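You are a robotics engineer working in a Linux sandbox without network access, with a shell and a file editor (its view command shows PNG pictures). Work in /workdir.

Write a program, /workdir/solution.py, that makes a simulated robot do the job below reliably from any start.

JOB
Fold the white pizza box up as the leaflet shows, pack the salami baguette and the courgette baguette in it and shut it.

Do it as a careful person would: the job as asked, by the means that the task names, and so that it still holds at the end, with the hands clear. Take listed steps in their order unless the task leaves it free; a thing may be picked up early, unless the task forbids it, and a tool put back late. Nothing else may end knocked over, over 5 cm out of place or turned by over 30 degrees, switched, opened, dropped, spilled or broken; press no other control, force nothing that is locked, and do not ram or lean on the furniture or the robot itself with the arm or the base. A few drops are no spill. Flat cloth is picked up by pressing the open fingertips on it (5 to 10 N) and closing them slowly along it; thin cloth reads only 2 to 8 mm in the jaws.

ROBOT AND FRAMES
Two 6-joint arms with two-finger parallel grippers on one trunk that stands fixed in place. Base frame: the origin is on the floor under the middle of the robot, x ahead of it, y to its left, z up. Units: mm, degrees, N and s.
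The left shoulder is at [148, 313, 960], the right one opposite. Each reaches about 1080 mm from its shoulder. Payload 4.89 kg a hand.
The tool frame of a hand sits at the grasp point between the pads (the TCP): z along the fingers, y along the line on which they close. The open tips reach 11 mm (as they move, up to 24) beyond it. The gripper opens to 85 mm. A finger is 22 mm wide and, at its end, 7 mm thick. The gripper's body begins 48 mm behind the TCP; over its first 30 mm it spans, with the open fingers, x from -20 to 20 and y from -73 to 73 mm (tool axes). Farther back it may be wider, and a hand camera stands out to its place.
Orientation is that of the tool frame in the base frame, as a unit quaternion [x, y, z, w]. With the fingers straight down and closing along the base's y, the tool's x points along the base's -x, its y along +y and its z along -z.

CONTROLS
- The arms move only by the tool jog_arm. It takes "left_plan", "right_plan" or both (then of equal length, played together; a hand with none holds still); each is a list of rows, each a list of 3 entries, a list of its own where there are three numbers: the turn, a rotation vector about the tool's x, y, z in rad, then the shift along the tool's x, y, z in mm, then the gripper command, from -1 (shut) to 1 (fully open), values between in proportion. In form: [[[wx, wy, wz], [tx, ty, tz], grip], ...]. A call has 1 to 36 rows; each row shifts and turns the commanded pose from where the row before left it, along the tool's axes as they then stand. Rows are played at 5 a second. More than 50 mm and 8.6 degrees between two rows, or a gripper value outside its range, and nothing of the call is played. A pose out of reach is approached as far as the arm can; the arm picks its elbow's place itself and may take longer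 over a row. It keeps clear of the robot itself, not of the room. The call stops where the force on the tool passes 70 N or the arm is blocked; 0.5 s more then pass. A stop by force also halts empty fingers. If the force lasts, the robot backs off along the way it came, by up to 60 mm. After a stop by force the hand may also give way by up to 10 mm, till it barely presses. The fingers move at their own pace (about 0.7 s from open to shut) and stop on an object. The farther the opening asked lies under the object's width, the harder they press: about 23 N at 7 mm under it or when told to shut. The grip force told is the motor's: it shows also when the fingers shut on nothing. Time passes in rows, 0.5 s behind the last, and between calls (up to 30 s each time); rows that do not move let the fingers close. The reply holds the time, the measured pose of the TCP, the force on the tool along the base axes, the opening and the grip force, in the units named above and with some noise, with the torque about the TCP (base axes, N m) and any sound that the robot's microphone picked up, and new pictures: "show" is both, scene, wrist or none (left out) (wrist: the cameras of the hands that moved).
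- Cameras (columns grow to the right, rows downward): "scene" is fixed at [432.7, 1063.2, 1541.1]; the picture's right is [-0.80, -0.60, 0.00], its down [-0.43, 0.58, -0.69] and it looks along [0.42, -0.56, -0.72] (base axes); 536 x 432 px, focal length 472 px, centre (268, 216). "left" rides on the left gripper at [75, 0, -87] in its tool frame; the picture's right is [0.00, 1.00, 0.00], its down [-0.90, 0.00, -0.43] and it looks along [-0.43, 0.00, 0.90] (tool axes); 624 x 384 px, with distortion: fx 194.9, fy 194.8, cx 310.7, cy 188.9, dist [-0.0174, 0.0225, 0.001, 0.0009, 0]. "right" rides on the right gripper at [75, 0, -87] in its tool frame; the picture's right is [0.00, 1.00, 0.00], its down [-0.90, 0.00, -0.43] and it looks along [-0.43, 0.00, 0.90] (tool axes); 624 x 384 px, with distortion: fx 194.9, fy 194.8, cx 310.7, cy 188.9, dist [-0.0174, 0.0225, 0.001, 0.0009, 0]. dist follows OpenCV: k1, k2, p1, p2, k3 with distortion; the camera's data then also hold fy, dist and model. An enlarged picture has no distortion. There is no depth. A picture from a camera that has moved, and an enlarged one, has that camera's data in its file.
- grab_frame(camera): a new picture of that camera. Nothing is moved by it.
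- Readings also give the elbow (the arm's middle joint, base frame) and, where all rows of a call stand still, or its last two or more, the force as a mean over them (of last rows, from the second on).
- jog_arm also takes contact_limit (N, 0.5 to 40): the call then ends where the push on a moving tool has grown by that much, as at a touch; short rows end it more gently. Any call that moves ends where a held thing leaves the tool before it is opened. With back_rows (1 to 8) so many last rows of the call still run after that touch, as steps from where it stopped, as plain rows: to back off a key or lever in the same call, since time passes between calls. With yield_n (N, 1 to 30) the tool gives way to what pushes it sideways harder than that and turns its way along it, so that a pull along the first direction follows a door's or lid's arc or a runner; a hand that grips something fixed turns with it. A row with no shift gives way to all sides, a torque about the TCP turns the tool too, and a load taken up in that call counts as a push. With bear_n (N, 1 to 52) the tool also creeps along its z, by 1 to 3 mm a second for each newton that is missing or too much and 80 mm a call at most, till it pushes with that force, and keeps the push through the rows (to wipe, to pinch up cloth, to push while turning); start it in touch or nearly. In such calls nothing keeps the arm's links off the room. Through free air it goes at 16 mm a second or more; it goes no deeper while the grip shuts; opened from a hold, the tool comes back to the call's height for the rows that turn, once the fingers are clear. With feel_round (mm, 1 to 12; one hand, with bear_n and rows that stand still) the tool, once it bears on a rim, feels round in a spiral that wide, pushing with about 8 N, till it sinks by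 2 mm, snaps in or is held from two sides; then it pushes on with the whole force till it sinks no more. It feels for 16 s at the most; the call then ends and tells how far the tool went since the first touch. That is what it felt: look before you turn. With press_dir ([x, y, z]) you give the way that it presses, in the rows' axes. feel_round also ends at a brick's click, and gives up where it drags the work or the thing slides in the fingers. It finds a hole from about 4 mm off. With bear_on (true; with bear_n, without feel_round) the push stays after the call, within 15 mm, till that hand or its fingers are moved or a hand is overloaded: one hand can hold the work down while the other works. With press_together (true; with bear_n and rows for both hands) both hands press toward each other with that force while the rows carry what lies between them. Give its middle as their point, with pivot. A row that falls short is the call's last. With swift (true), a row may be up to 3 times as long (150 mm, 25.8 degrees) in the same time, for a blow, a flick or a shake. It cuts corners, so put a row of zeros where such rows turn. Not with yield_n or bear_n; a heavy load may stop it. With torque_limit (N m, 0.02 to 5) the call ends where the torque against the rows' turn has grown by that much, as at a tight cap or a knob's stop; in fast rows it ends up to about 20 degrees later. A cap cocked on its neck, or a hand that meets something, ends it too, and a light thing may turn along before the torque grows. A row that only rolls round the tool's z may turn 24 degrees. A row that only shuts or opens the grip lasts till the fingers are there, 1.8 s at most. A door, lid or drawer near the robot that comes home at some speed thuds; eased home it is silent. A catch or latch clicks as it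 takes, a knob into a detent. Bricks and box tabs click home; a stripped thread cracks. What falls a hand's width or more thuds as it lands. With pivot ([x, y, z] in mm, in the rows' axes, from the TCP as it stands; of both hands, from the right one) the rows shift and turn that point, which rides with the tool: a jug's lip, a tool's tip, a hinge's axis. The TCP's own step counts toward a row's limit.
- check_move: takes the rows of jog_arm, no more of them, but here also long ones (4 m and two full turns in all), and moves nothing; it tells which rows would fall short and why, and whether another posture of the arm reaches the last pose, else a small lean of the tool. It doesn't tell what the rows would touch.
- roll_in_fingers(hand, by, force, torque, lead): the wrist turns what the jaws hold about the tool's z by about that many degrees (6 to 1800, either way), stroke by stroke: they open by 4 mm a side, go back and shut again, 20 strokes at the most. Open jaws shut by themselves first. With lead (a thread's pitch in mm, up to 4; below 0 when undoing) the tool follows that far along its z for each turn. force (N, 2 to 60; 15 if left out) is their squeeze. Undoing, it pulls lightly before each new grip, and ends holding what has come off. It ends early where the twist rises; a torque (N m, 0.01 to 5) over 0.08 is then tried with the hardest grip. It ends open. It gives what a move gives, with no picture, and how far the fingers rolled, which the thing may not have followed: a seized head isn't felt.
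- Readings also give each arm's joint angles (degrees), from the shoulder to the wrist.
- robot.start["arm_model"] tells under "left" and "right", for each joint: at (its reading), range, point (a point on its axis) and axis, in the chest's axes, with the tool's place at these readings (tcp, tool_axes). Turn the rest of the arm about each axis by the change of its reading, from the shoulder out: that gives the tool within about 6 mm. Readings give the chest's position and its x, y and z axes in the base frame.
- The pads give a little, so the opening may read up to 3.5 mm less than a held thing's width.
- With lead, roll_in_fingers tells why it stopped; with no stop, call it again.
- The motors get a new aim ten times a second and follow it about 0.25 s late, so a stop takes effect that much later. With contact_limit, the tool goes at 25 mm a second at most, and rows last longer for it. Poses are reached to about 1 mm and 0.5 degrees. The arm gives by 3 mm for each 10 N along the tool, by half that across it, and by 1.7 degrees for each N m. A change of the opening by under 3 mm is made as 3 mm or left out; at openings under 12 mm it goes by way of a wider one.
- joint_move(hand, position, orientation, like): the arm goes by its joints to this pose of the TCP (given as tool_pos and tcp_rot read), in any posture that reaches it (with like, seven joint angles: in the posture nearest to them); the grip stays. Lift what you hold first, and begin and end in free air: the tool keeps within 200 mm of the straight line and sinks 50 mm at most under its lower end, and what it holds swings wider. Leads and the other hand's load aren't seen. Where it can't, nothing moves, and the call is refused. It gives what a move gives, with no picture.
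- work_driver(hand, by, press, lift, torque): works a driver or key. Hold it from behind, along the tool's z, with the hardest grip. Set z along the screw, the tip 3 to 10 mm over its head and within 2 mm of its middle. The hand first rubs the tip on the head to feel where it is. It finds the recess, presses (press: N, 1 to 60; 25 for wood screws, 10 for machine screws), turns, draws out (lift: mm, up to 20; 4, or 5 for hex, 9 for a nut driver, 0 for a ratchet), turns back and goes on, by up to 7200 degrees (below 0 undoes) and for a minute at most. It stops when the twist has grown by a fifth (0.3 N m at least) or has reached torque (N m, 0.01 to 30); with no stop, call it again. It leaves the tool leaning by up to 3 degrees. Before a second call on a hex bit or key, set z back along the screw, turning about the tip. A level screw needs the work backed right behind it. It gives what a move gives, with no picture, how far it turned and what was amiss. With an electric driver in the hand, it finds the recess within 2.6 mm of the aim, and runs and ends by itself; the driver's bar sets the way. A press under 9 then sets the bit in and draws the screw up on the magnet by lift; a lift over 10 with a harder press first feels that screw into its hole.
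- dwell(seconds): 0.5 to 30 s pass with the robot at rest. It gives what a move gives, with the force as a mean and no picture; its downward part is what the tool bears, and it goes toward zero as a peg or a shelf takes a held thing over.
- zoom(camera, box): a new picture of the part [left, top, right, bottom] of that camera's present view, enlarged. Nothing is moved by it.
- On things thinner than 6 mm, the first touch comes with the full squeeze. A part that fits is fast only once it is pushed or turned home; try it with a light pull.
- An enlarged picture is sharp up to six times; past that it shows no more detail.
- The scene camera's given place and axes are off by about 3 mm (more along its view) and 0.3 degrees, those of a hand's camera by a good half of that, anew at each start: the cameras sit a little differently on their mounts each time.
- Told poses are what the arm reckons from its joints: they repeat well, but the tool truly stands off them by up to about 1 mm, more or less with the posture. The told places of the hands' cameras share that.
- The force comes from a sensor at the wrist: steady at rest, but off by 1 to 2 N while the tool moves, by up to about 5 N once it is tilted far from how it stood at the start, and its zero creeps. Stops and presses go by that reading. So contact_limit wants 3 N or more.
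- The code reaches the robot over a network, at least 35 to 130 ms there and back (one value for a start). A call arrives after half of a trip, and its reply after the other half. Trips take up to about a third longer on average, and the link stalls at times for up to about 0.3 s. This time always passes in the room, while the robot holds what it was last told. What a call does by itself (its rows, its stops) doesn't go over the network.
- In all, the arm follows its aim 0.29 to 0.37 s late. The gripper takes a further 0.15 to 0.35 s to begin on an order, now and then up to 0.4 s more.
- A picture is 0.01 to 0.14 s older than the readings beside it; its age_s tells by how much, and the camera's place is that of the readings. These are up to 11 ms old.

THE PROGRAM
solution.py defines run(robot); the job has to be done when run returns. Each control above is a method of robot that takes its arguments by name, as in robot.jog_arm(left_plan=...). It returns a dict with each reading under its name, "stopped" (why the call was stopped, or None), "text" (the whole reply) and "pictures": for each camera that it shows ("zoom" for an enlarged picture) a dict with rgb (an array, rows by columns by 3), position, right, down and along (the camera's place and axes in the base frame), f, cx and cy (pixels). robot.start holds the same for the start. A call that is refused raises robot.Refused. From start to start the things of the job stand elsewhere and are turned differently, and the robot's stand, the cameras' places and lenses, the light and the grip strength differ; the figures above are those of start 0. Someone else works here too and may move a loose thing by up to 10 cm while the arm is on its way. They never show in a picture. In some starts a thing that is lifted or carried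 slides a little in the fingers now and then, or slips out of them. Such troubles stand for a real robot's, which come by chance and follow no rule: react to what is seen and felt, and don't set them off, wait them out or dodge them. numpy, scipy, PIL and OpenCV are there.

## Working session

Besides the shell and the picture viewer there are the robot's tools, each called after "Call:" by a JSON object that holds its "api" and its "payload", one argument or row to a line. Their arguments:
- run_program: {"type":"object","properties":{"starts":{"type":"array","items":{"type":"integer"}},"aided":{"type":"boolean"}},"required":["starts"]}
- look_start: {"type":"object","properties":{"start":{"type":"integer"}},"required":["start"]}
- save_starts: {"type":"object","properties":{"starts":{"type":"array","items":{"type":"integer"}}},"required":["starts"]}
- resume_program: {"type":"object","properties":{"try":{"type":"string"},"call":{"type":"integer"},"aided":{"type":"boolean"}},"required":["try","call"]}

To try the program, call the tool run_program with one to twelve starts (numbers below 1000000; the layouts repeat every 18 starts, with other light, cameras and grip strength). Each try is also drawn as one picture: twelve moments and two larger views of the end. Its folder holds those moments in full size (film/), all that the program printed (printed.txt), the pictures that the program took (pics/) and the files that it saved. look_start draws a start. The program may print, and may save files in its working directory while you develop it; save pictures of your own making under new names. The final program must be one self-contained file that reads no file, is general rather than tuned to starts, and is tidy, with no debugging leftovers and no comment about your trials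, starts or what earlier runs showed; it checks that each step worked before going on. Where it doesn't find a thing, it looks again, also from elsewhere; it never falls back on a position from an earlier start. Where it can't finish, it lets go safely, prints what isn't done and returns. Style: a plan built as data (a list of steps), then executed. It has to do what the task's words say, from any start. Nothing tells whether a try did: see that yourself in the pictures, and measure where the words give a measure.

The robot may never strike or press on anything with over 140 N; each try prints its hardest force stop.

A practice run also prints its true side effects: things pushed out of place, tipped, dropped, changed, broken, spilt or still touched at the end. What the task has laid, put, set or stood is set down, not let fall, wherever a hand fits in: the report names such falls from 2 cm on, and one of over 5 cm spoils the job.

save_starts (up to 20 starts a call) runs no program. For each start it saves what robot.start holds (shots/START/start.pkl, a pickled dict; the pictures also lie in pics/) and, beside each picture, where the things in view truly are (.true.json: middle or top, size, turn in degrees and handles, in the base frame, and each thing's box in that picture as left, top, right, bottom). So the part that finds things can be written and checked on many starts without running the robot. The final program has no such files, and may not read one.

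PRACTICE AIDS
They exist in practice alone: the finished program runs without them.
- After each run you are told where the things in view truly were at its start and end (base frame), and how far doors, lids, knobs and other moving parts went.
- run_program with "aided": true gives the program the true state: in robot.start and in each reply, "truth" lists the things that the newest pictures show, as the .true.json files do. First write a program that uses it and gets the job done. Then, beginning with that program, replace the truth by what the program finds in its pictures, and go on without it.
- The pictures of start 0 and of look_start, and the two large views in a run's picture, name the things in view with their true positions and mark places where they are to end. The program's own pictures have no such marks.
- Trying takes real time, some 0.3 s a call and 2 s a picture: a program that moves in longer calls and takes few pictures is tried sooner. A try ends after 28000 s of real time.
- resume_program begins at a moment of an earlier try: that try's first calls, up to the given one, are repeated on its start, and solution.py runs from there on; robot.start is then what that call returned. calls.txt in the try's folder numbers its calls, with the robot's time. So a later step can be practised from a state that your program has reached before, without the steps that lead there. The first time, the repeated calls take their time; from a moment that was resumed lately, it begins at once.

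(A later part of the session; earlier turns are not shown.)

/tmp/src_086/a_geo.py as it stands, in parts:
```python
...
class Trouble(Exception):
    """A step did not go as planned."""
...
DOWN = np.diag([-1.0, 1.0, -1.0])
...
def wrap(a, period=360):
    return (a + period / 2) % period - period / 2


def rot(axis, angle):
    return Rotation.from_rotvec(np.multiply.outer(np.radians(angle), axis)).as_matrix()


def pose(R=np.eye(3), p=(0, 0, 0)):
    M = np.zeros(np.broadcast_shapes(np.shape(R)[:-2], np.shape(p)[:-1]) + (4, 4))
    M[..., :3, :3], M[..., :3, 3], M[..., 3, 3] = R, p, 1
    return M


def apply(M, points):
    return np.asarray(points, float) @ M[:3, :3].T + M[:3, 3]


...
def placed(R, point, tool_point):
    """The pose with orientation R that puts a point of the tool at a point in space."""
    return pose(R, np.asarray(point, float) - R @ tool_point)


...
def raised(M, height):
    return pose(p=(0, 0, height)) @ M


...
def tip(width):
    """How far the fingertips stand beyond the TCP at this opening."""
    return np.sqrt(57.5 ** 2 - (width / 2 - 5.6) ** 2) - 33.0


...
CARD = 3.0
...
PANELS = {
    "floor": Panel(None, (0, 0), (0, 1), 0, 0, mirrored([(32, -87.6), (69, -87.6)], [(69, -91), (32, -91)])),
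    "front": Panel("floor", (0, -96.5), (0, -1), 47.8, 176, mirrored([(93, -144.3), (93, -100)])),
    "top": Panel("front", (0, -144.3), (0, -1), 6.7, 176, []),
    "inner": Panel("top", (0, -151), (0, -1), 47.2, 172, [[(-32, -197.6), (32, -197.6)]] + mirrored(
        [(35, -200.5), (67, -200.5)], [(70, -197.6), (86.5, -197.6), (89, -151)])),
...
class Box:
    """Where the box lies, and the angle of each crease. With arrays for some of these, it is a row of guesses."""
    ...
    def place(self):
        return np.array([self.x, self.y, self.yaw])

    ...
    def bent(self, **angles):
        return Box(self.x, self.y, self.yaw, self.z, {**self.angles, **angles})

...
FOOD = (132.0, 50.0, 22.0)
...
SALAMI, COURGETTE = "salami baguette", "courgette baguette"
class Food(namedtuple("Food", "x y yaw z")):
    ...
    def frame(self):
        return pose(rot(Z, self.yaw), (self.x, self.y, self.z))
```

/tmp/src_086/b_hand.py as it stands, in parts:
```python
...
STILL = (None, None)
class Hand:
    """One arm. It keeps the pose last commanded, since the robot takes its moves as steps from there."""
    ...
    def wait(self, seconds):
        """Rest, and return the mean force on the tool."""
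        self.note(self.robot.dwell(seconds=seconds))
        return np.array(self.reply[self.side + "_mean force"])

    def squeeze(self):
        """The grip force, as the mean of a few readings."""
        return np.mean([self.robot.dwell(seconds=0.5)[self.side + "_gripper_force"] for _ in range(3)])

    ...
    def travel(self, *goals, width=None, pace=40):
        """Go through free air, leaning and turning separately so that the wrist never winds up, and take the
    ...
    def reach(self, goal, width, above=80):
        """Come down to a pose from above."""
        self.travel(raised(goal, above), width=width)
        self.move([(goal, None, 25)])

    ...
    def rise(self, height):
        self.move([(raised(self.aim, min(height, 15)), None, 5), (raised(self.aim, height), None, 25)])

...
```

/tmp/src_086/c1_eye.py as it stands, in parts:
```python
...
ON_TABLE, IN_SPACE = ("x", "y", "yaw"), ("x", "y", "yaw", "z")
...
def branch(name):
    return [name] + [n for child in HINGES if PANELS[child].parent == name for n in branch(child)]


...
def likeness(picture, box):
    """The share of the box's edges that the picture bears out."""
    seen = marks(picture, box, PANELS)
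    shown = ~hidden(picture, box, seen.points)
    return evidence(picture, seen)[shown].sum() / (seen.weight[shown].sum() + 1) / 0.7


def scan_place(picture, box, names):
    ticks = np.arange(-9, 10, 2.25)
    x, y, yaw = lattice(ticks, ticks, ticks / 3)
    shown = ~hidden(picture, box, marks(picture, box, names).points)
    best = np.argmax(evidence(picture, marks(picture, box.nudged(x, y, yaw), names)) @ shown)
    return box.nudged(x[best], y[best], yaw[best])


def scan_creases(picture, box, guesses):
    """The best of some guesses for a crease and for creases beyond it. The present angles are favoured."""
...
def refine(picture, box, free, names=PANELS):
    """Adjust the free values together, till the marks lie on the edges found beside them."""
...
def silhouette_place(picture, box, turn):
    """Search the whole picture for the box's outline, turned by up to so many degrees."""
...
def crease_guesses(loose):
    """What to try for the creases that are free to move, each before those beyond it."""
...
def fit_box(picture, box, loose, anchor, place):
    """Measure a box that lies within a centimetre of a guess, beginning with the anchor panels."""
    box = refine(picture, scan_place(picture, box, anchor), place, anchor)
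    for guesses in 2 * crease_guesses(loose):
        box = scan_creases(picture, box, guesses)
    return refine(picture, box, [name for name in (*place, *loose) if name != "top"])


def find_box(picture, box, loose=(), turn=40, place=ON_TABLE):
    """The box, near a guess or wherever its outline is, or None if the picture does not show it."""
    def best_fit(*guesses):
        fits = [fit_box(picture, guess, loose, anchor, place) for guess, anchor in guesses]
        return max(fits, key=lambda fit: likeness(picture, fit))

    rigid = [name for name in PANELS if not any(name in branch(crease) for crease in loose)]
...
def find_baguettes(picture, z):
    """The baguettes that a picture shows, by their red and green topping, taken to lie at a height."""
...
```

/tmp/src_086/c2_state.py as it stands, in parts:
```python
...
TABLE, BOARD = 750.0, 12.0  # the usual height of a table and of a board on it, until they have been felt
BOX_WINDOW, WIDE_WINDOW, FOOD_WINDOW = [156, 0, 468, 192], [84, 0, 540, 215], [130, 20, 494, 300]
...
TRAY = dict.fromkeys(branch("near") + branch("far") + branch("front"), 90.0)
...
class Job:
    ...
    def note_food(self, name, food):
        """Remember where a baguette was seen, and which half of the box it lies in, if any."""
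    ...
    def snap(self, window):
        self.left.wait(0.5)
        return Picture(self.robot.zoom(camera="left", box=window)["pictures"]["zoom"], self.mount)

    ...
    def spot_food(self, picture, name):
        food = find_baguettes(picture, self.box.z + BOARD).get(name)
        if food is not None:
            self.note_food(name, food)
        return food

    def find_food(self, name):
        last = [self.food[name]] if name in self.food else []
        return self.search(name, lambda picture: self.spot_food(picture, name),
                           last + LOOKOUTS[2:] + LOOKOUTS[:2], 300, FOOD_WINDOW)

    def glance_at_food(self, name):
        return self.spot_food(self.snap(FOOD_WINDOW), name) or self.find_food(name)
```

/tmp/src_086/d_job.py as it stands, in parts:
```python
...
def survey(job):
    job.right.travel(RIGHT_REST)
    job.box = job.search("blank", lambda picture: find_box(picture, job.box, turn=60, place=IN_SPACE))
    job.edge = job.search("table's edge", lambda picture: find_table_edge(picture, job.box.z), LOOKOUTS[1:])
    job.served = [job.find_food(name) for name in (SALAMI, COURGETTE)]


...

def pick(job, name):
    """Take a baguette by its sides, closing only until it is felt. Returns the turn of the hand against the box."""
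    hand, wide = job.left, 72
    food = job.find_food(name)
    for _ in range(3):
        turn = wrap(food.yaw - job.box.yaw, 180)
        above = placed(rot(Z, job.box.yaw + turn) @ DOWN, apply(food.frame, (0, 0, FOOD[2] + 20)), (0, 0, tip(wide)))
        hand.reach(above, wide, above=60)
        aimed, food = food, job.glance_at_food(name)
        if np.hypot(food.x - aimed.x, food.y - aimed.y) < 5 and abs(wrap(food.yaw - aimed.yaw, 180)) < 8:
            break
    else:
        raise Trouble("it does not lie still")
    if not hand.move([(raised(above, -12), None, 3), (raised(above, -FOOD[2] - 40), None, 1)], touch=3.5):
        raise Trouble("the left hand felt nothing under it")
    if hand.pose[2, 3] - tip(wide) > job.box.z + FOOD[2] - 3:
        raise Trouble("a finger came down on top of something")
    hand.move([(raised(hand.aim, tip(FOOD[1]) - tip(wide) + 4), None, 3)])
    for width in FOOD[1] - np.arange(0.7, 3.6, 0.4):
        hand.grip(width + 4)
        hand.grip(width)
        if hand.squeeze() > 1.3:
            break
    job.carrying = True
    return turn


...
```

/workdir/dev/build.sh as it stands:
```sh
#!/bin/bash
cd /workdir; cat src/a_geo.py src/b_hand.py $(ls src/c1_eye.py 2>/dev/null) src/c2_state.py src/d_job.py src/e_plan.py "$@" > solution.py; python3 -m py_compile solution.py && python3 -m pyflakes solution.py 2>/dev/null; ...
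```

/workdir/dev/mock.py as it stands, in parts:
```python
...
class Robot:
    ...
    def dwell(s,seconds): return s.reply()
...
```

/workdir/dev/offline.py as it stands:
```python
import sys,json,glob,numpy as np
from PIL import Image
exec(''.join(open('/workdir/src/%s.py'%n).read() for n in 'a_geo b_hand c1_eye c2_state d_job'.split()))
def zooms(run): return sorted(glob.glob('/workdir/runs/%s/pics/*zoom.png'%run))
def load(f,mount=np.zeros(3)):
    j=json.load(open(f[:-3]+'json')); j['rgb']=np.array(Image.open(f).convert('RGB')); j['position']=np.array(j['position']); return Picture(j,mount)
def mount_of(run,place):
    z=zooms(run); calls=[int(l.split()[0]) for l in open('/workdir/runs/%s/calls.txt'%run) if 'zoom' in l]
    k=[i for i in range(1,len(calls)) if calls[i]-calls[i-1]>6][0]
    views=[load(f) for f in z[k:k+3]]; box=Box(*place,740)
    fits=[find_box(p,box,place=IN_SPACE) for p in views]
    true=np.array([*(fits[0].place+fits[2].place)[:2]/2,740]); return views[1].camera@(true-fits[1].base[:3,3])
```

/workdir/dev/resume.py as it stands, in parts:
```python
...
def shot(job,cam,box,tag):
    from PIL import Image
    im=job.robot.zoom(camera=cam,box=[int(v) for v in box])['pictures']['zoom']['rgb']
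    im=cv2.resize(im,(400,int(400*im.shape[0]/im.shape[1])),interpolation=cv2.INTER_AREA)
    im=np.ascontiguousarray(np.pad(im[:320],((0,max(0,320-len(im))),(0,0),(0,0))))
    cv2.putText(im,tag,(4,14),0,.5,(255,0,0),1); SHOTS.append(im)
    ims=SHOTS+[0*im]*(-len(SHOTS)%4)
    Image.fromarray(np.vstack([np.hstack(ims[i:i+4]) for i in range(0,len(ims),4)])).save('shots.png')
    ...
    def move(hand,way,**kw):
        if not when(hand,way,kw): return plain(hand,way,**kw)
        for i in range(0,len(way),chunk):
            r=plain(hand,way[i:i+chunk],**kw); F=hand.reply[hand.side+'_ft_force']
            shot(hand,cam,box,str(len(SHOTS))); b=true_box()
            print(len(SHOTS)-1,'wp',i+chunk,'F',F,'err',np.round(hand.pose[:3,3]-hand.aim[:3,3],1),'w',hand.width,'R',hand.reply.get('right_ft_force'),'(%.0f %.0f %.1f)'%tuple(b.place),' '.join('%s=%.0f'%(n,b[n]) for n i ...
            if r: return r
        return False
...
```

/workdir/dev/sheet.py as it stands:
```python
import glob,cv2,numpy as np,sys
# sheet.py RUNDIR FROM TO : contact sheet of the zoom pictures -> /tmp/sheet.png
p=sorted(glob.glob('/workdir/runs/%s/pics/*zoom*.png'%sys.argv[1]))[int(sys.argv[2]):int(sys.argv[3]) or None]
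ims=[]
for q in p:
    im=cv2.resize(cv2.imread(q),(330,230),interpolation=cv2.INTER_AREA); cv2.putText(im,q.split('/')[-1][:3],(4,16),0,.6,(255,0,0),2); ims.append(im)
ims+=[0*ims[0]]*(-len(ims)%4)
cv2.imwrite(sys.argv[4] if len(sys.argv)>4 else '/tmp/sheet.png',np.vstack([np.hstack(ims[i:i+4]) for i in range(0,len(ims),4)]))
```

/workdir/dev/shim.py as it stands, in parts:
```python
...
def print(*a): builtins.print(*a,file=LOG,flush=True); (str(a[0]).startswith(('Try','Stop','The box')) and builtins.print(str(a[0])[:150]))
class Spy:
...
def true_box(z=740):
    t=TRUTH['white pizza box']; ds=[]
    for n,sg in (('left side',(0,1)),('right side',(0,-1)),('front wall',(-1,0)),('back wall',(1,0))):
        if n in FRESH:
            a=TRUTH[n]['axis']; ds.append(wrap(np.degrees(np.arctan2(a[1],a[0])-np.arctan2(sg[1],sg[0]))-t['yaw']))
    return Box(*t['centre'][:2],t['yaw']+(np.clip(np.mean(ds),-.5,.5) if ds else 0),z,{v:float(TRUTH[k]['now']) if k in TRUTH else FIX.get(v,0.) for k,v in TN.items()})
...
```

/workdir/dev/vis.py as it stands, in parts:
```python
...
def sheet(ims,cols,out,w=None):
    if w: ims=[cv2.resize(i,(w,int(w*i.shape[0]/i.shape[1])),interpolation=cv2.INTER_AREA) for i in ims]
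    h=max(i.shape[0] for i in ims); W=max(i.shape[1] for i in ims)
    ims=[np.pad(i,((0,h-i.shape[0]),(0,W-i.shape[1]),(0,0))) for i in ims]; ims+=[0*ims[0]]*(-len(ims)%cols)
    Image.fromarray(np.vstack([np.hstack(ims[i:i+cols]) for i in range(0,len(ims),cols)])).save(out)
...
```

```bash
cd /workdir && cat > /tmp/o.py <<'E'
exec(open('/workdir/dev/offline.py').read())
run='088_start987651'; m=np.array([-2.97,0.44,-2.46])
P='/workdir/runs/%s/pics/%%03d_zoom.png'%run
loose=["back","flap","near wing","far wing"]
b=Box(683.5,461.3,18.6,740).bent(**TRAY).bent(**{'back': 15.1, 'flap': 70.8, 'near wing': 73.2, 'far wing': 71.9})
p=load(P%360,m)
rigid=[name for name in PANELS if not any(name in branch(c) for c in loose)]
def s(b): return b.place.round(1),[round(float(b[k]),1) for k in loose],round(likeness(p,b),3)
for g,a in ((b,PANELS),(b,rigid),(silhouette_place(p,b,40),rigid)):
    x=refine(p,scan_place(p,g,a),ON_TABLE,a); print('start',*s(x))
    for gs in 2*crease_guesses(loose):
        x=scan_creases(p,x,gs)
        if list(gs)[0] in('back','flap'): print('  ',list(gs),*s(x))
    print('end',*s(refine(p,x,[*ON_TABLE,*loose])))
E
python3 /tmp/o.py; cat dev/eval_box.py | head -40
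```

```text
start [683.4 461.4  18.1] [15.1, 70.8, 73.2, 71.9] 0.238
   ['back'] [683.4 461.4  18.1] [6.0, 70.8, 73.2, 71.9] 0.31
   ['flap'] [683.4 461.4  18.1] [6.0, 0.0, 73.2, 71.9] 0.409
   ['back'] [683.4 461.4  18.1] [6.0, 0.0, 66.0, 70.5] 0.479
   ['flap'] [683.4 461.4  18.1] [6.0, 0.0, 66.0, 70.5] 0.479
end [683.4 461.3  18.6] [9.1, -18.4, 73.0, 71.6] 0.632
start [683.4 461.3  18.5] [15.1, 70.8, 73.2, 71.9] 0.237
   ['back'] [683.4 461.3  18.5] [10.5, 70.8, 73.2, 71.9] 0.518
   ['flap'] [683.4 461.3  18.5] [10.5, 70.5, 73.2, 71.9] 0.521
   ['back'] [683.4 461.3  18.5] [10.5, 70.5, 73.2, 75.0] 0.596
   ['flap'] [683.4 461.3  18.5] [10.5, 70.5, 73.2, 75.0] 0.596
end [683.4 461.3  18.6] [9.1, 66.8, 73.0, 71.5] 0.628
start [683.4 461.3  18.5] [15.1, 70.8, 73.2, 71.9] 0.237
   ['back'] [683.4 461.3  18.5] [10.5, 70.8, 73.2, 71.9] 0.518
   ['flap'] [683.4 461.3  18.5] [10.5, 70.5, 73.2, 71.9] 0.522
   ['back'] [683.4 461.3  18.5] [10.5, 70.5, 73.2, 75.0] 0.596
   ['flap'] [683.4 461.3  18.5] [10.5, 70.5, 73.2, 75.0] 0.596
end [683.4 461.3  18.6] [9.1, 66.8, 73.0, 71.5] 0.628
import sys; sys.path.insert(0,'/workdir/dev')
from vis import *
G=load('a_geo.py','c1_eye.py'); globals().update(G); np.set_printoptions(precision=1,suppress=True,linewidth=200)
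MO=pickle.load(open('/workdir/dev/mounts.pkl','rb'))
TN={'left side':'near','right side':'far','left front ear':'near front ear','left back ear':'near back ear','right front ear':'far front ear','right back ear':'far back ear','front wall':'front','wall top':'top','inner wall':'inner','back wall':'back','lid':'lid','lid flap':'flap','left lid wing':'near wing','right lid wing':'far wing'}
def loose_for(pr):
    l=branch('near')+branch('far')+['inner']
    if pr['front']>45: l=['back','flap','near wing','far wing'] if pr.yaw>-20 else ['front','top','inner']
    if pr['lid']>20: l=['back','lid']
    return l
mode=sys.argv[1]; E={}; LK=[]; t=time.time(); n=0
for r in sorted(glob.glob('/workdir/runs/'+sys.argv[2])):
    st=int(r.split('start')[1]); L=list(looks(r.split('/')[-1],('box',)))
    for i,k in enumerate(L):
        tb=Box(*k['box']); pr=Box(*k['prior']); lo=loose_for(pr if mode!='prev' else tb)
        if mode=='next':
            if i+1==len(L): continue
            pr=Box(*tb.place,tb.z,L[i+1]['prior'][4]); lo=loose_for(pr)
        if mode=='prev':
            if i==0: continue
            pr=Box(*tb.place,tb.z,L[i-1]['prior'][4])
        p=Picture(k['pic'],MO[st])
        if mode=='moved': pr=pr.nudged(60,-50,15)
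        if tb['lid']>20 and mode=='pred': pr=pr.bent(back=88,lid=93); lo=['back','lid']
        b=find_box(p,pr,lo)
        if b is None: print(k['tag'],'NOT FOUND'); continue
        n+=1; e=dict(zip(('x','y','yaw'),b.place-tb.place)); e.update({v:b[v]-tb[v] for q,v in TN.items() if q in k['fresh'] and v in lo})
        lk=likeness(p,b); LK.append(lk)
        for a,v in e.items(): E.setdefault(a+('' if a in 'x y yaw' else ' up' if tb[a]>35 else ' flat'),[]).append(v)
        bad={a:'%.0f>%.0f'%(tb.angles.get(a,0),tb.angles.get(a,0)+v) for a,v in e.items() if abs(v)>{'x':3,'y':3,'yaw':1.2,'back':4}.get(a,4 if tb.angles.get(a,0)>35 else 12)}
        if bad or lk<.4: print(k['tag'],'%.2f'%lk,bad)
for a,v in sorted(E.items()): print('%-20s n=%3d med %.1f  p5..95 %.1f %.1f'%(a,len(v),np.median(v),*np.percentile(v,[5,95])))
print('like',np.round(np.percentile(LK,[0,5,50,100]),2).tolist(),'%.2f s'%((time.time()-t)/n))
```

```bash
cd /workdir && python3 dev/sheet.py 088_start418207 17 21 /tmp/a.png; python3 dev/sheet.py 088_start856042 -12 -4 /tmp/b.png; python3 -c "
import cv2,numpy as np
cv2.imwrite('/tmp/sheet.png',np.vstack([cv2.imread('/tmp/a.png'),cv2.imread('/tmp/b.png')]))"; sed -n '172,232p' runs/088_start418207/calls.txt | awk '{printf "%s:%.1f%s ",$1,$2,substr($4,1,1)}'
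```

```text
172:446.2j 173:447.3d 174:448.7j 175:452.0j 176:453.1d 177:453.1z 178:456.9j 179:458.4j 180:462.5j 181:464.9j 182:469.4j 183:470.6j 184:473.8j 185:478.4j 186:480.5j 187:482.0j 188:484.3j 189:486.3j 190:491.8j 191:492.9d 192:495.6j 193:498.0j 194:499.5j 195:500.6d 196:502.1d 197:504.2j 198:505.3d 199:506.6j 200:507.6d 201:510.5j 202:511.6d 203:515.2j 204:517.1j 205:518.8j 206:522.7j 207:525.9j 208:527.0d 209:527.0z 210:538.1j 211:539.5j 212:541.4j 213:543.3j 214:544.4d 215:547.5j 216:549.3j 217:550.4d 218:551.9j 219:556.0j 220:557.0d 221:557.1z 222:562.1j 223:563.6j 224:567.7j 225:569.9j 226:574.4j 227:575.7j 228:582.4j 229:584.1j 230:585.5j 231:587.0j 232:589.3j 
```

View /tmp/sheet.png

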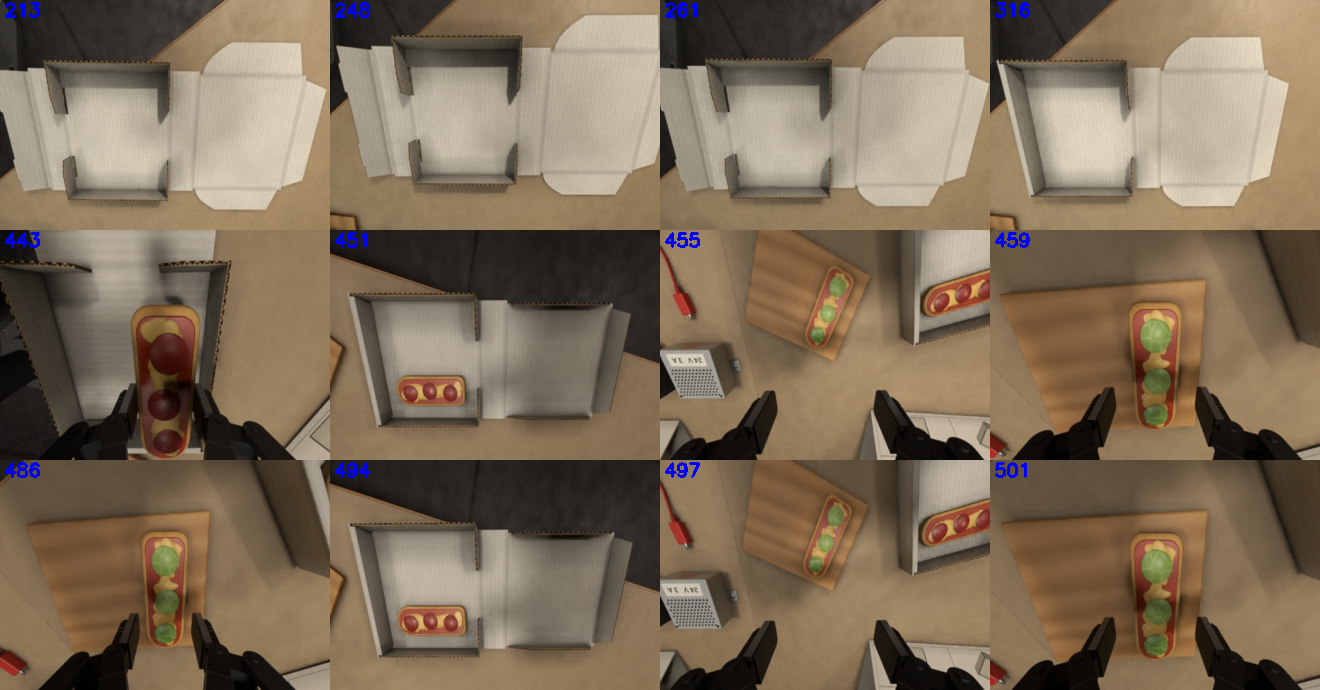

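```bash
cd /workdir && python3 - <<'E'
def sub(p,*pairs):
    s=open(p).read()
    for a,b in pairs:
        assert s.count(a)==1,(p,a,s.count(a)); s=s.replace(a,b)
    open(p,'w').write(s)
sub('src/a_geo.py',('''        return pose(rot(Z, self.yaw), (self.x, self.y, self.z))
''','''        return pose(rot(Z, self.yaw), (self.x, self.y, self.z))

    def distance(self, points):
        """How far the nearest of some points lies outside it, seen from above."""
        along, across, _ = np.abs(apply(np.linalg.inv(self.frame), points)).T
        return np.hypot(np.maximum(along - 46, 0), across).min() - FOOD[1] / 2
'''))
sub('src/c1_eye.py',('''    def best_fit(*guesses):
        fits = [fit_box(picture, guess, loose, anchor, place) for guess, anchor in guesses]
        return max(fits, key=lambda fit: likeness(picture, fit))
''','''    def merit(fit):
        """Two angles of a panel can put its edge on the same line of sight, so the expected one is favoured."""
        return likeness(picture, fit) - sum(abs(fit[name] - box[name]) for name in loose) / 2000

    def best_fit(*guesses):
        return max((fit_box(picture, guess, loose, anchor, place) for guess, anchor in guesses), key=merit)
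'''))
sub('src/c2_state.py',('''        food = find_baguettes(picture, self.box.z + BOARD).get(name)
        if food is not None:
            self.note_food(name, food)
        return food
''','''        """The baguettes that a picture shows, or None if the named one is not among them."""
        showing = find_baguettes(picture, self.box.z + BOARD)
        if name not in showing:
            return None
        self.note_food(name, showing[name])
        return showing
'''),('''        return self.spot_food(self.snap(FOOD_WINDOW), name) or self.find_food(name)
''','''        return (self.spot_food(self.snap(FOOD_WINDOW), name) or self.find_food(name))[name]
'''))
s=open('src/d_job.py').read()
a=s.index('def pick(job, name):'); b=s.index('    hand.move([(raised(hand.aim, tip(FOOD[1]) - tip(wide) + 4)')
s=s[:a]+'''def way_in(food, beside, width):
    """The nearest place along a baguette where the open fingers come down clear of those beside it."""
    def room(along):
        corners = apply(food.frame, [(along + u, side * (width / 2 + 7), 0) for u in (-11, 11) for side in (-1, 1)])
        return min([6] + [other.distance(corners) for other in beside])

    return max(sorted(range(-80, 81, 5), key=abs), key=room)


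def pick(job, name):
    """Take a baguette by its sides, closing only until it is felt. Returns the turn of the hand against the box."""
    hand, wide = job.left, 62
    beside = job.find_food(name)
    food = beside.pop(name)
    yaw = job.box.yaw + wrap(food.yaw - job.box.yaw, 180)

    def astride(along, height):
        return placed(rot(Z, yaw) @ DOWN, apply(food.frame, (along, 0, height)), (0, 0, tip(wide)))

    for _ in range(3):
        hand.reach(astride(0, FOOD[2] + 20), wide + 10, above=60)
        aimed, food = food, job.glance_at_food(name)
        yaw += wrap(food.yaw - yaw, 180)
        if np.hypot(food.x - aimed.x, food.y - aimed.y) < 5 and abs(wrap(food.yaw - aimed.yaw, 180)) < 8:
            break
    else:
        raise Trouble("it does not lie still")
    entry = way_in(food, beside.values(), wide)
    hand.move([(astride(entry, FOOD[2] + 10), wide, 8), STILL, STILL])
    if not hand.move([(astride(entry, 10), None, 1), (astride(0, 10), None, 2), (astride(0, -20), None, 1)], touch=3.5):
        raise Trouble("the left hand felt nothing under it")
    if hand.pose[2, 3] - tip(wide) > job.box.z + FOOD[2] - 3:
        raise Trouble("something is in the fingers' way")
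'''+s[b:]
s=s.replace("""    job.carrying = True
    return turn
""","""    job.carrying = True
    return yaw - job.box.yaw
""").replace("[job.find_food(name) for name in (SALAMI","[job.find_food(name)[name] for name in (SALAMI")
open('src/d_job.py','w').write(s)
E
ls runs/088_start418207/film; cat > /tmp/r2.py <<'E'

def run(robot):
    robot=Spy(robot)
    for c in ('left','right','scene'): robot.grab_frame(camera=c)
    r=robot.dwell(seconds=0.5); b=true_box()
    print(b.place,{k:b[k] for k in ('front','top','inner','near front ear','far front ear')},[r[k] for k in ('left_tool_pos','right_tool_pos','left_mean force','right_mean force','left_grip_width')])
    class J: pass
    J.robot=robot
    shot(J,'left',(100,0,524,300),'l'); shot(J,'right',(100,0,524,300),'r'); shot(J,'scene',(230,100,450,280),'s')
E
dev/build.sh dev/shim.py dev/resume.py /tmp/r2.py
```

```text
00_0s.png
01_41s.png
02_86s.png
03_124s.png
04_183s.png
05_273s.png
06_390s.png
07_538s.png
08_737s.png
09_865s.png
10_1017s.png
11_1168s.png
```

Call:
{"api": "resume_program", "payload": {
  "try": "088_start418207",
  "call": 185,
  "aided": true
}}

```text
start 418207: the program ran to its end; ended at 480 s after 7 calls; force stops 0; side effects: snack box is still touched; snack box inner is still touched; picture: runs/089_start418207/film.png
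truly, at the start (base frame, mm): white pizza box middle [853.0, 483.0, 741.0], turned -3.0 degrees; salami baguette middle [819.0, 124.0, 763.0], turned 58.0 degrees; white pizza box inside top [853.0, 485.0, 743.0], turned -3.0 degrees; courgette baguette middle [746.0, 179.0, 763.0], turned 50.0 degrees; red plug middle [756.0, -58.0, 747.0], turned -81.0 degrees; white pizza box left side middle [738.0, 490.0, 741.0], turned to 0.0 degrees (shut 90.0, open 0.0); yellow plug middle [758.0, -198.0, 747.0], turned -81.0 degrees; white pizza box left back ear middle [744.0, 610.0, 741.0], turned to 0.0 degrees (shut 90.0, open 0.0); white pizza box left front ear middle [731.0, 368.0, 741.0], turned to -0.0 degrees (shut 90.0, open 0.0); serving board middle [783.0, 151.0, 746.0], turned 53.0 degrees
truly, at the end (base frame, mm): white pizza box middle [715.0, 585.0, 741.0], turned -44.0 degrees; salami baguette middle [819.0, 124.0, 763.0], turned 58.0 degrees; white pizza box inside top [716.0, 586.0, 743.0], turned -44.0 degrees; courgette baguette middle [746.0, 179.0, 763.0], turned 50.0 degrees; white pizza box inner wall middle [610.0, 475.0, 776.0], turned to 68.9 degrees (shut 90.0, open 0.0); white pizza box front wall middle [632.0, 498.0, 746.0], turned to 10.6 degrees (shut 90.0, open 0.0); white pizza box wall top middle [614.0, 478.0, 751.0], turned to 5.5 degrees (shut 90.0, open 0.0); white pizza box left front ear middle [605.0, 561.0, 767.0], turned to 89.5 degrees (shut 90.0, open 0.0); white pizza box right side middle [783.0, 521.0, 766.0], turned to 86.3 degrees (shut 90.0, open 0.0); white pizza box left side middle [648.0, 649.0, 766.0], turned to 87.8 degrees (shut 90.0, open 0.0); white pizza box right back ear middle [827.0, 607.0, 767.0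], turned to 90.1 degrees (shut 90.0, open 0.0); white pizza box left back ear middle [732.0, 697.0, 766.0], turned to 90.3 degrees (shut 90.0, open 0.0); white pizza box back wall middle [798.0, 672.0, 741.0], turned to -0.0 degrees (shut 90.0, open 0.0); white pizza box lid middle [878.0, 756.0, 741.0], turned to 0.0 degrees (shut 90.0, open 0.0); white pizza box right lid wing middle [957.0, 685.0, 742.0], turned to 0.1 degrees (shut 90.0, open 0.0); white pizza box left lid wing middle [804.0, 831.0, 742.0], turned to 1.3 degrees (shut 90.0, open 0.0)
truly, parts that move: white pizza box left side turns from 90 (shut) to 0 (open) degrees: 0 at the start, 0 to 147.7 on the way, 87.8 at the end; white pizza box left back ear turns from 90 (shut) to 0 (open) degrees: 0 at the start, -27.8 to 152.4 on the way, 90.3 at the end; white pizza box left front ear turns from 90 (shut) to 0 (open) degrees: -0 at the start, -27.8 to 151.3 on the way, 89.5 at the end; white pizza box back wall turns from 90 (shut) to 0 (open) degrees: -0 at the start, -0.9 to 2.3 on the way, -0 at the end; white pizza box left lid wing turns from 90 (shut) to 0 (open) degrees: 0 at the start, 0 to 1.4 on the way, 1.3 at the end; white pizza box lid turns from 90 (shut) to 0 (open) degrees: 0 at the start, -0.1 to 0.2 on the way, 0 at the end; white pizza box right back ear turns from 90 (shut) to 0 (open) degrees: 0 at the start, -27.2 to 152.1 on the way, 90.1 at the end; white pizza box right side turns from 90 (shut) to 0 (open) degrees: 0 at the start, 0 to 147.2 on the way, 86.3 at the end
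```

```bash
cd /workdir && cat runs/089*/log.txt; cat > /tmp/o.py <<'E'
exec(open('/workdir/dev/offline.py').read())
run='088_start418207'; m=mount_of(run,(853,483,-3)); print('mount',m.round(2).tolist())
P='/workdir/runs/%s/pics/%%03d_zoom.png'%run
b=Box(660,527,-30,740).bent(**{**TRAY,'front':0,'top':0,'inner':45})
for n in (194,213,248,261):
    p=load(P%n,m); f=find_box(p,b,branch("near") + branch("far") + ["inner"]); print(n,f.place.round(1),round(float(f['inner'])),round(likeness(p,f),2),p.eye.round(1))
E
python3 /tmp/o.py; for d in runs/088* runs/086*; do awk '/zoom/{n++} n==18&&k<9{printf "%.1f ",$2-t; k++} {t=$2} END{print ""}' $d/calls.txt; done
```

```text
[715.         585.         -43.78112476] {'front': 10.6, 'top': 5.5, 'inner': 68.9, 'near front ear': 89.5, 'far front ear': 89.4} [[681.8, 535.5, 764.1], [568.4, 480.6, 812.5], [0.39, 0.78, 1.22], [-2.68, -3.0, 3.56], 48.8]
mount [-1.38, 0.97, 3.58]
194 [655.3 525.8 -29.9] 2 0.74 [ 672.8  610.  1157.8]
213 [658.3 525.3 -30.2] 44 0.69 [ 676.6  614.7 1156.6]
248 [726.5 575.9 -30.2] 42 0.61 [ 750.6  628.2 1156.2]
261 [658.1 525.2 -29.8] 36 0.67 [ 674.8  611.4 1157.3]
0.1 4.0 1.5 4.2 1.8 4.5 1.4 6.7 2.1 
0.1 4.0 1.5 3.8 2.5 4.6 1.3 6.8 1.7 
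0.1 3.8 1.4 4.0 1.6 4.5 1.2 6.7 2.0 
0.0 3.8 1.5 4.1 2.4 4.5 1.2 3.2 4.6 
0.1 4.0 1.5 4.0 1.8 4.5 1.3 6.8 1.8 
0.1 4.0 1.5 4.0 1.7 4.6 1.3 6.7 2.2 
0.1 3.9 1.7 4.2 1.7 4.5 1.4 6.8 2.1 
0.1 3.9 1.5 4.2 1.7 4.6 1.3 6.6 2.2 
0.0 3.8 1.5 4.0 1.7 4.4 1.2 6.7 1.7 
0.1 3.8 1.5 4.2 1.7 4.5 1.4 6.7 2.1 
0.1 4.1 1.5 4.1 2.3 4.5 1.3 6.7 2.2 
0.1 4.1 1.6 4.2 1.8 4.6 1.4 6.9 1.8 
0.1 4.2 1.5 4.2 3.0 4.6 1.3 6.8 2.1 
0.1 4.0 1.5 4.3 2.4 4.5 1.4 6.7 1.8 
0.0 4.0 1.4 4.1 1.6 4.5 1.2 6.6 2.1 
0.2 4.0 1.6 4.2 2.6 4.5 1.4 6.8 2.1 
0.0 4.1 1.6 4.2 1.7 4.7 1.3 6.8 1.7 
0.1 4.0 1.5 4.2 1.7 4.5 1.2 6.7 1.7 
0.1 4.1 1.5 4.2 1.7 4.5 1.4 6.7 2.2 
0.1 4.1 1.4 4.0 2.4 4.5 1.3 6.7 2.0 
0.0 4.1 1.5 4.3 1.7 4.5 1.3 6.7 1.7 
0.2 4.1 1.6 4.2 1.8 4.5 1.4 6.8 1.8 
```

View /workdir/runs/089_start418207/shots.png

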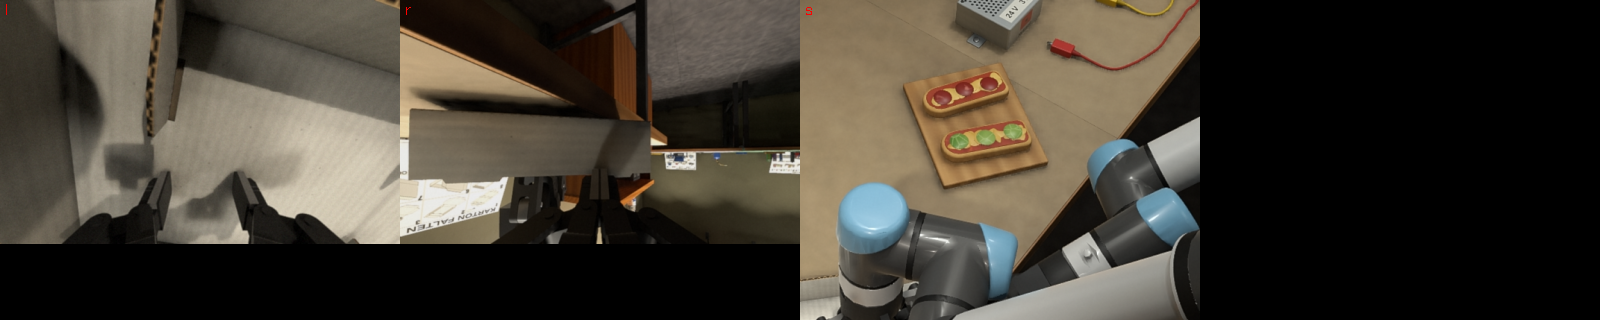

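```bash
cd /workdir && sed -i 's/^    robot=Spy(robot)$/    print("Stop",robot.start["stopped"]); print(robot.start["text"]); robot=Spy(robot)/' /tmp/r2.py && dev/build.sh dev/shim.py dev/resume.py /tmp/r2.py
```

```text
(no output)
```

Call:
{"api": "resume_program", "payload": {
  "try": "088_start418207",
  "call": 184,
  "aided": true
}}

```text
start 418207: the program ran to its end; ended at 476 s after 7 calls; force stops 0; side effects: snack box is still touched; snack box inner is still touched; picture: runs/090_start418207/film.png
truly, at the start (base frame, mm): white pizza box middle [853.0, 483.0, 741.0], turned -3.0 degrees; salami baguette middle [819.0, 124.0, 763.0], turned 58.0 degrees; white pizza box inside top [853.0, 485.0, 743.0], turned -3.0 degrees; courgette baguette middle [746.0, 179.0, 763.0], turned 50.0 degrees; red plug middle [756.0, -58.0, 747.0], turned -81.0 degrees; white pizza box left side middle [738.0, 490.0, 741.0], turned to 0.0 degrees (shut 90.0, open 0.0); yellow plug middle [758.0, -198.0, 747.0], turned -81.0 degrees; white pizza box left back ear middle [744.0, 610.0, 741.0], turned to 0.0 degrees (shut 90.0, open 0.0); white pizza box left front ear middle [731.0, 368.0, 741.0], turned to -0.0 degrees (shut 90.0, open 0.0); serving board middle [783.0, 151.0, 746.0], turned 53.0 degrees
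truly, at the end (base frame, mm): white pizza box middle [667.0, 537.0, 741.0], turned -32.0 degrees; salami baguette middle [819.0, 124.0, 763.0], turned 58.0 degrees; white pizza box inside top [668.0, 538.0, 743.0], turned -32.0 degrees; courgette baguette middle [746.0, 179.0, 763.0], turned 50.0 degrees; white pizza box inner wall middle [586.0, 409.0, 782.0], turned to 62.2 degrees (shut 90.0, open 0.0); white pizza box wall top middle [589.0, 414.0, 757.0], turned to 4.6 degrees (shut 90.0, open 0.0); white pizza box right side middle [746.0, 487.0, 766.0], turned to 86.3 degrees (shut 90.0, open 0.0); white pizza box front wall middle [603.0, 436.0, 749.0], turned to 17.3 degrees (shut 90.0, open 0.0); white pizza box left front ear middle [564.0, 492.0, 767.0], turned to 89.9 degrees (shut 90.0, open 0.0); white pizza box right back ear middle [773.0, 580.0, 767.0], turned to 90.4 degrees (shut 90.0, open 0.0); white pizza box left side middle [589.0, 586.0, 766.0], turned to 87.8 degrees (shut 90.0, open 0.0); white pizza box right front ear middle [671.0, 424.0, 767.0], turned to 89.8 degrees (shut 90.0, open 0.0); white pizza box left back ear middle [662.0, 650.0, 766.0], turned to 90.6 degrees (shut 90.0, open 0.0); white pizza box back wall middle [732.0, 639.0, 742.0], turned to 0.0 degrees (shut 90.0, open 0.0); white pizza box lid middle [794.0, 736.0, 742.0], turned to -0.0 degrees (shut 90.0, open 0.0); white pizza box right lid wing middle [885.0, 682.0, 742.0], turned to 0.1 degrees (shut 90.0, open 0.0)
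truly, parts that move: white pizza box left side turns from 90 (shut) to 0 (open) degrees: 0 at the start, 0 to 147.7 on the way, 87.8 at the end; white pizza box left back ear turns from 90 (shut) to 0 (open) degrees: 0 at the start, -27.8 to 152.4 on the way, 90.6 at the end; white pizza box left front ear turns from 90 (shut) to 0 (open) degrees: -0 at the start, -27.8 to 151.3 on the way, 89.9 at the end; white pizza box back wall turns from 90 (shut) to 0 (open) degrees: -0 at the start, -0.9 to 2.3 on the way, 0 at the end; white pizza box left lid wing turns from 90 (shut) to 0 (open) degrees: 0 at the start, 0 to 1.4 on the way, 1.3 at the end; white pizza box lid turns from 90 (shut) to 0 (open) degrees: 0 at the start, -0.1 to 0.2 on the way, -0 at the end; white pizza box right back ear turns from 90 (shut) to 0 (open) degrees: 0 at the start, -27.2 to 152.1 on the way, 90.4 at the end; white pizza box right side turns from 90 (shut) to 0 (open) degrees: 0 at the start, 0 to 147.2 on the way, 86.3 at the end
Stop
```

```bash
cd /workdir && cut -c1-330 runs/090*/log.txt | grep -v "joint\|elbow\|chest\|_rot"
```

```text
Stop stopped in row 11 (left hand): the held thing left the tool; the commanded pose is now the measured one
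clock: 473.8
left_tool_pos: [681.7, 535.4, 764.1]
left_ft_force: [0.3, 0.7, 1.7]
left_torque: [0.0, 0.07, -0.04]
left_grip_width: 48.8
left_gripper_force: 0.0
right_tool_pos: [530.2, 412.4, 801.9]
right_ft_force: [-2.7, -3.0, 2.2]
right_torque: [-0.17, 0.14, -0.02]
right_grip_width: 0.0
right_gripper_force: 23.7
stopped in row 11 (left hand): the held thing left the tool; the commanded pose is now the measured one
[667.  537.  -32.5] {'front': 17.3, 'top': 4.6, 'inner': 62.2, 'near front ear': 89.9, 'far front ear': 89.8} [[681.8, 535.5, 764.1], [530.1, 412.1, 801.4], [0.31, 0.38, 1.42], [-2.87, -3.07, 2.33], 48.8]
```

Call:
{"api": "resume_program", "payload": {
  "try": "088_start418207",
  "call": 183,
  "aided": true
}}

```text
start 418207: the program ran to its end; ended at 472 s after 7 calls; force stops 0; side effects: snack box is still touched; picture: runs/091_start418207/film.png
truly, at the start (base frame, mm): white pizza box middle [853.0, 483.0, 741.0], turned -3.0 degrees; salami baguette middle [819.0, 124.0, 763.0], turned 58.0 degrees; white pizza box inside top [853.0, 485.0, 743.0], turned -3.0 degrees; courgette baguette middle [746.0, 179.0, 763.0], turned 50.0 degrees; red plug middle [756.0, -58.0, 747.0], turned -81.0 degrees; white pizza box left side middle [738.0, 490.0, 741.0], turned to 0.0 degrees (shut 90.0, open 0.0); yellow plug middle [758.0, -198.0, 747.0], turned -81.0 degrees; white pizza box left back ear middle [744.0, 610.0, 741.0], turned to 0.0 degrees (shut 90.0, open 0.0); white pizza box left front ear middle [731.0, 368.0, 741.0], turned to -0.0 degrees (shut 90.0, open 0.0); serving board middle [783.0, 151.0, 746.0], turned 53.0 degrees
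truly, at the end (base frame, mm): white pizza box middle [660.0, 527.0, 741.0], turned -30.0 degrees; salami baguette middle [819.0, 124.0, 763.0], turned 58.0 degrees; white pizza box inside top [660.0, 528.0, 743.0], turned -30.0 degrees; courgette baguette middle [746.0, 179.0, 763.0], turned 50.0 degrees; white pizza box inner wall middle [575.0, 382.0, 759.0], turned to 45.6 degrees (shut 90.0, open 0.0); white pizza box wall top middle [585.0, 399.0, 742.0], turned to 0.2 degrees (shut 90.0, open 0.0); white pizza box right side middle [740.0, 480.0, 766.0], turned to 86.3 degrees (shut 90.0, open 0.0); white pizza box right back ear middle [763.0, 574.0, 767.0], turned to 90.5 degrees (shut 90.0, open 0.0); white pizza box front wall middle [599.0, 422.0, 742.0], turned to 0.0 degrees (shut 90.0, open 0.0); white pizza box back wall middle [720.0, 631.0, 741.0], turned to 0.0 degrees (shut 90.0, open 0.0); white pizza box left front ear middle [558.0, 478.0, 767.0], turned to 90.0 degrees (shut 90.0, open 0.0); white pizza box left side middle [580.0, 573.0, 766.0], turned to 87.8 degrees (shut 90.0, open 0.0); white pizza box left back ear middle [650.0, 640.0, 766.0], turned to 90.7 degrees (shut 90.0, open 0.0); white pizza box right front ear middle [668.0, 414.0, 767.0], turned to 89.9 degrees (shut 90.0, open 0.0); white pizza box lid middle [778.0, 731.0, 741.0], turned to -0.0 degrees (shut 90.0, open 0.0); white pizza box right lid wing middle [871.0, 681.0, 742.0], turned to 0.1 degrees (shut 90.0, open 0.0)
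truly, parts that move: white pizza box left side turns from 90 (shut) to 0 (open) degrees: 0 at the start, 0 to 147.7 on the way, 87.8 at the end; white pizza box left back ear turns from 90 (shut) to 0 (open) degrees: 0 at the start, -27.8 to 152.4 on the way, 90.7 at the end; white pizza box left front ear turns from 90 (shut) to 0 (open) degrees: -0 at the start, -27.8 to 151.3 on the way, 90 at the end; white pizza box back wall turns from 90 (shut) to 0 (open) degrees: -0 at the start, -0.9 to 2.3 on the way, 0 at the end; white pizza box left lid wing turns from 90 (shut) to 0 (open) degrees: 0 at the start, 0 to 1.4 on the way, 1.3 at the end; white pizza box lid turns from 90 (shut) to 0 (open) degrees: 0 at the start, -0.1 to 0.2 on the way, -0 at the end; white pizza box right back ear turns from 90 (shut) to 0 (open) degrees: 0 at the start, -27.2 to 152.1 on the way, 90.5 at the end; white pizza box right side turns from 90 (shut) to 0 (open) degrees: 0 at the start, 0 to 147.2 on the way, 86.3 at the end
Stop
```

```bash
cd /workdir && cut -c1-330 runs/091*/log.txt | grep -v "joint\|elbow\|chest\|_rot"
```

```text
Stop None
clock: 470.6
left_tool_pos: [681.3, 534.8, 763.5]
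left_ft_force: [-2.7, -1.1, 13.2]
left_torque: [-0.11, 0.08, -0.04]
left_grip_width: 50.4
left_gripper_force: 5.3
right_tool_pos: [513.8, 383.4, 741.8]
right_ft_force: [-1.8, -2.3, 2.4]
right_torque: [-0.23, 0.18, 0.0]
right_grip_width: 0.0
right_gripper_force: 23.7
[660.         527.         -30.17352003] {'front': 0.0, 'top': 0.2, 'inner': 45.6, 'near front ear': 90.0, 'far front ear': 89.9} [[681.3, 534.8, 763.5], [513.7, 383.5, 742.3], [-2.84, -0.77, 13.14], [-1.81, -2.16, 2.37], 50.4]
```

```bash
cd /workdir && cat > /tmp/r2.py <<'E'

def run(robot):
    robot=Spy(robot); h=Hand(robot,'left'); b=Box(660,527,-30.2,740)
    h.rise(40); h.travel(raised(h.aim,1))
    for w in (85,50,30,20):
        spot=b.base@placed(DOWN,(15,10,CARD-.5),(0,0,tip(w)))
        h.reach(raised(spot,14),w,above=10)
        h.move([(raised(spot,-16),None,1)],touch=4); z=h.pose[2,3]-spot[2,3]
        for d in (6,9):
            h.move([(raised(spot,z-d),None,2),STILL]); print(w,d,round(z,1),h.wait(1),h.width,h.squeeze())
        if w==85: shot(h,'left',(100,0,524,384),'l'); shot(h,'right',(100,0,524,300),'r')
        h.rise(40)
E
dev/build.sh dev/shim.py dev/resume.py /tmp/r2.py
```

```text
(no output)
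```

Call:
{"api": "resume_program", "payload": {
  "try": "088_start418207",
  "call": 183,
  "aided": true
}}

```text
start 418207: the program ran to its end; ended at 560 s after 62 calls; force stops 0; side effects: none; picture: runs/092_start418207/film.png
truly, at the start (base frame, mm): white pizza box middle [853.0, 483.0, 741.0], turned -3.0 degrees; salami baguette middle [819.0, 124.0, 763.0], turned 58.0 degrees; white pizza box inside top [853.0, 485.0, 743.0], turned -3.0 degrees; courgette baguette middle [746.0, 179.0, 763.0], turned 50.0 degrees; red plug middle [756.0, -58.0, 747.0], turned -81.0 degrees; white pizza box left side middle [738.0, 490.0, 741.0], turned to 0.0 degrees (shut 90.0, open 0.0); yellow plug middle [758.0, -198.0, 747.0], turned -81.0 degrees; white pizza box left back ear middle [744.0, 610.0, 741.0], turned to 0.0 degrees (shut 90.0, open 0.0); white pizza box left front ear middle [731.0, 368.0, 741.0], turned to -0.0 degrees (shut 90.0, open 0.0); serving board middle [783.0, 151.0, 746.0], turned 53.0 degrees
truly, at the end (base frame, mm): white pizza box middle [661.0, 527.0, 742.0], turned -30.0 degrees; salami baguette middle [819.0, 124.0, 763.0], turned 58.0 degrees; white pizza box inside top [662.0, 529.0, 743.0], turned -30.0 degrees; courgette baguette middle [746.0, 179.0, 763.0], turned 50.0 degrees; white pizza box inner wall middle [576.0, 382.0, 759.0], turned to 45.5 degrees (shut 90.0, open 0.0); white pizza box wall top middle [586.0, 399.0, 742.0], turned to 0.2 degrees (shut 90.0, open 0.0); white pizza box right side middle [741.0, 480.0, 766.0], turned to 86.3 degrees (shut 90.0, open 0.0); white pizza box front wall middle [600.0, 423.0, 742.0], turned to 0.0 degrees (shut 90.0, open 0.0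); white pizza box right back ear middle [765.0, 574.0, 767.0], turned to 90.5 degrees (shut 90.0, open 0.0); white pizza box left front ear middle [559.0, 479.0, 767.0], turned to 90.0 degrees (shut 90.0, open 0.0); white pizza box left side middle [581.0, 574.0, 766.0], turned to 87.8 degrees (shut 90.0, open 0.0); white pizza box right front ear middle [669.0, 414.0, 767.0], turned to 89.8 degrees (shut 90.0, open 0.0); white pizza box left back ear middle [651.0, 640.0, 766.0], turned to 90.7 degrees (shut 90.0, open 0.0); white pizza box back wall middle [722.0, 631.0, 742.0], turned to 0.0 degrees (shut 90.0, open 0.0); white pizza box lid middle [780.0, 731.0, 742.0], turned to -0.0 degrees (shut 90.0, open 0.0); white pizza box right lid wing middle [873.0, 680.0, 742.0], turned to 0.1 degrees (shut 90.0, open 0.0)
truly, parts that move: white pizza box left side turns from 90 (shut) to 0 (open) degrees: 0 at the start, 0 to 87.8 on the way, 87.8 at the end; white pizza box left back ear turns from 90 (shut) to 0 (open) degrees: 0 at the start, 0 to 90.7 on the way, 90.7 at the end; white pizza box left front ear turns from 90 (shut) to 0 (open) degrees: -0 at the start, -0 to 90 on the way, 90 at the end; white pizza box inner wall turns from 90 (shut) to 0 (open) degrees: 45.6 at the start, 45.5 to 45.6 on the way, 45.5 at the end; white pizza box wall top turns from 90 (shut) to 0 (open) degrees: 0.2 at the start, 0.2 to 0.2 on the way, 0.2 at the end; white pizza box right side turns from 90 (shut) to 0 (open) degrees: 86.3 at the start, 86.3 to 86.3 on the way, 86.3 at the end; white pizza box right back ear turns from 90 (shut) to 0 (open) degrees: 90.5 at the start, 90.5 to 90.5 on the way, 90.5 at the end; white pizza box front wall turns from 90 (shut)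 to 0 (open) degrees: 0 at the start, 0 to 0 on the way, 0 at the end
```

```bash
cd /workdir && cut -c1-130 runs/092*/log.txt | grep -v STOP
```

```text
   [10] squeeze 85.0 -> 85.7 0.23
85 6 0.3 [-3.38 -0.6  13.77] 85.7 0.2333333333333333
   [15] squeeze 85.0 -> 85.7 0.63
85 9 0.3 [-5.23 -0.94 20.59] 85.7 0.6333333333333333
   [26] squeeze 50.0 -> 49.6 2.73
50 6 0.3 [-1.11  0.19 12.78] 49.6 2.733333333333333
   [27] left-the-tool run <module> row 3 (left hand):  [-2.1, -2.2, 2.5]
   [32] squeeze 50.0 -> 52.4 6.43
50 9 0.3 [-3.04  0.4  20.84] 52.4 6.433333333333333
   [33] left-the-tool rise run row 4 (left hand):  [-1.8, -2.0, 2.4]
   [42] squeeze 30.0 -> 30.4 1.80
30 6 0.5 [-3.24  0.07 13.22] 30.4 1.8
   [47] squeeze 30.0 -> 31.2 2.67
30 9 0.5 [-3.79  0.74 19.28] 31.2 2.6666666666666665
   [56] squeeze 20.0 -> 20.3 1.23
20 6 0.5 [-2.76  0.23 13.29] 20.3 1.2333333333333334
   [61] squeeze 20.0 -> 20.7 2.07
20 9 0.5 [-4.52 -0.13 19.98] 20.7 2.066666666666667
```

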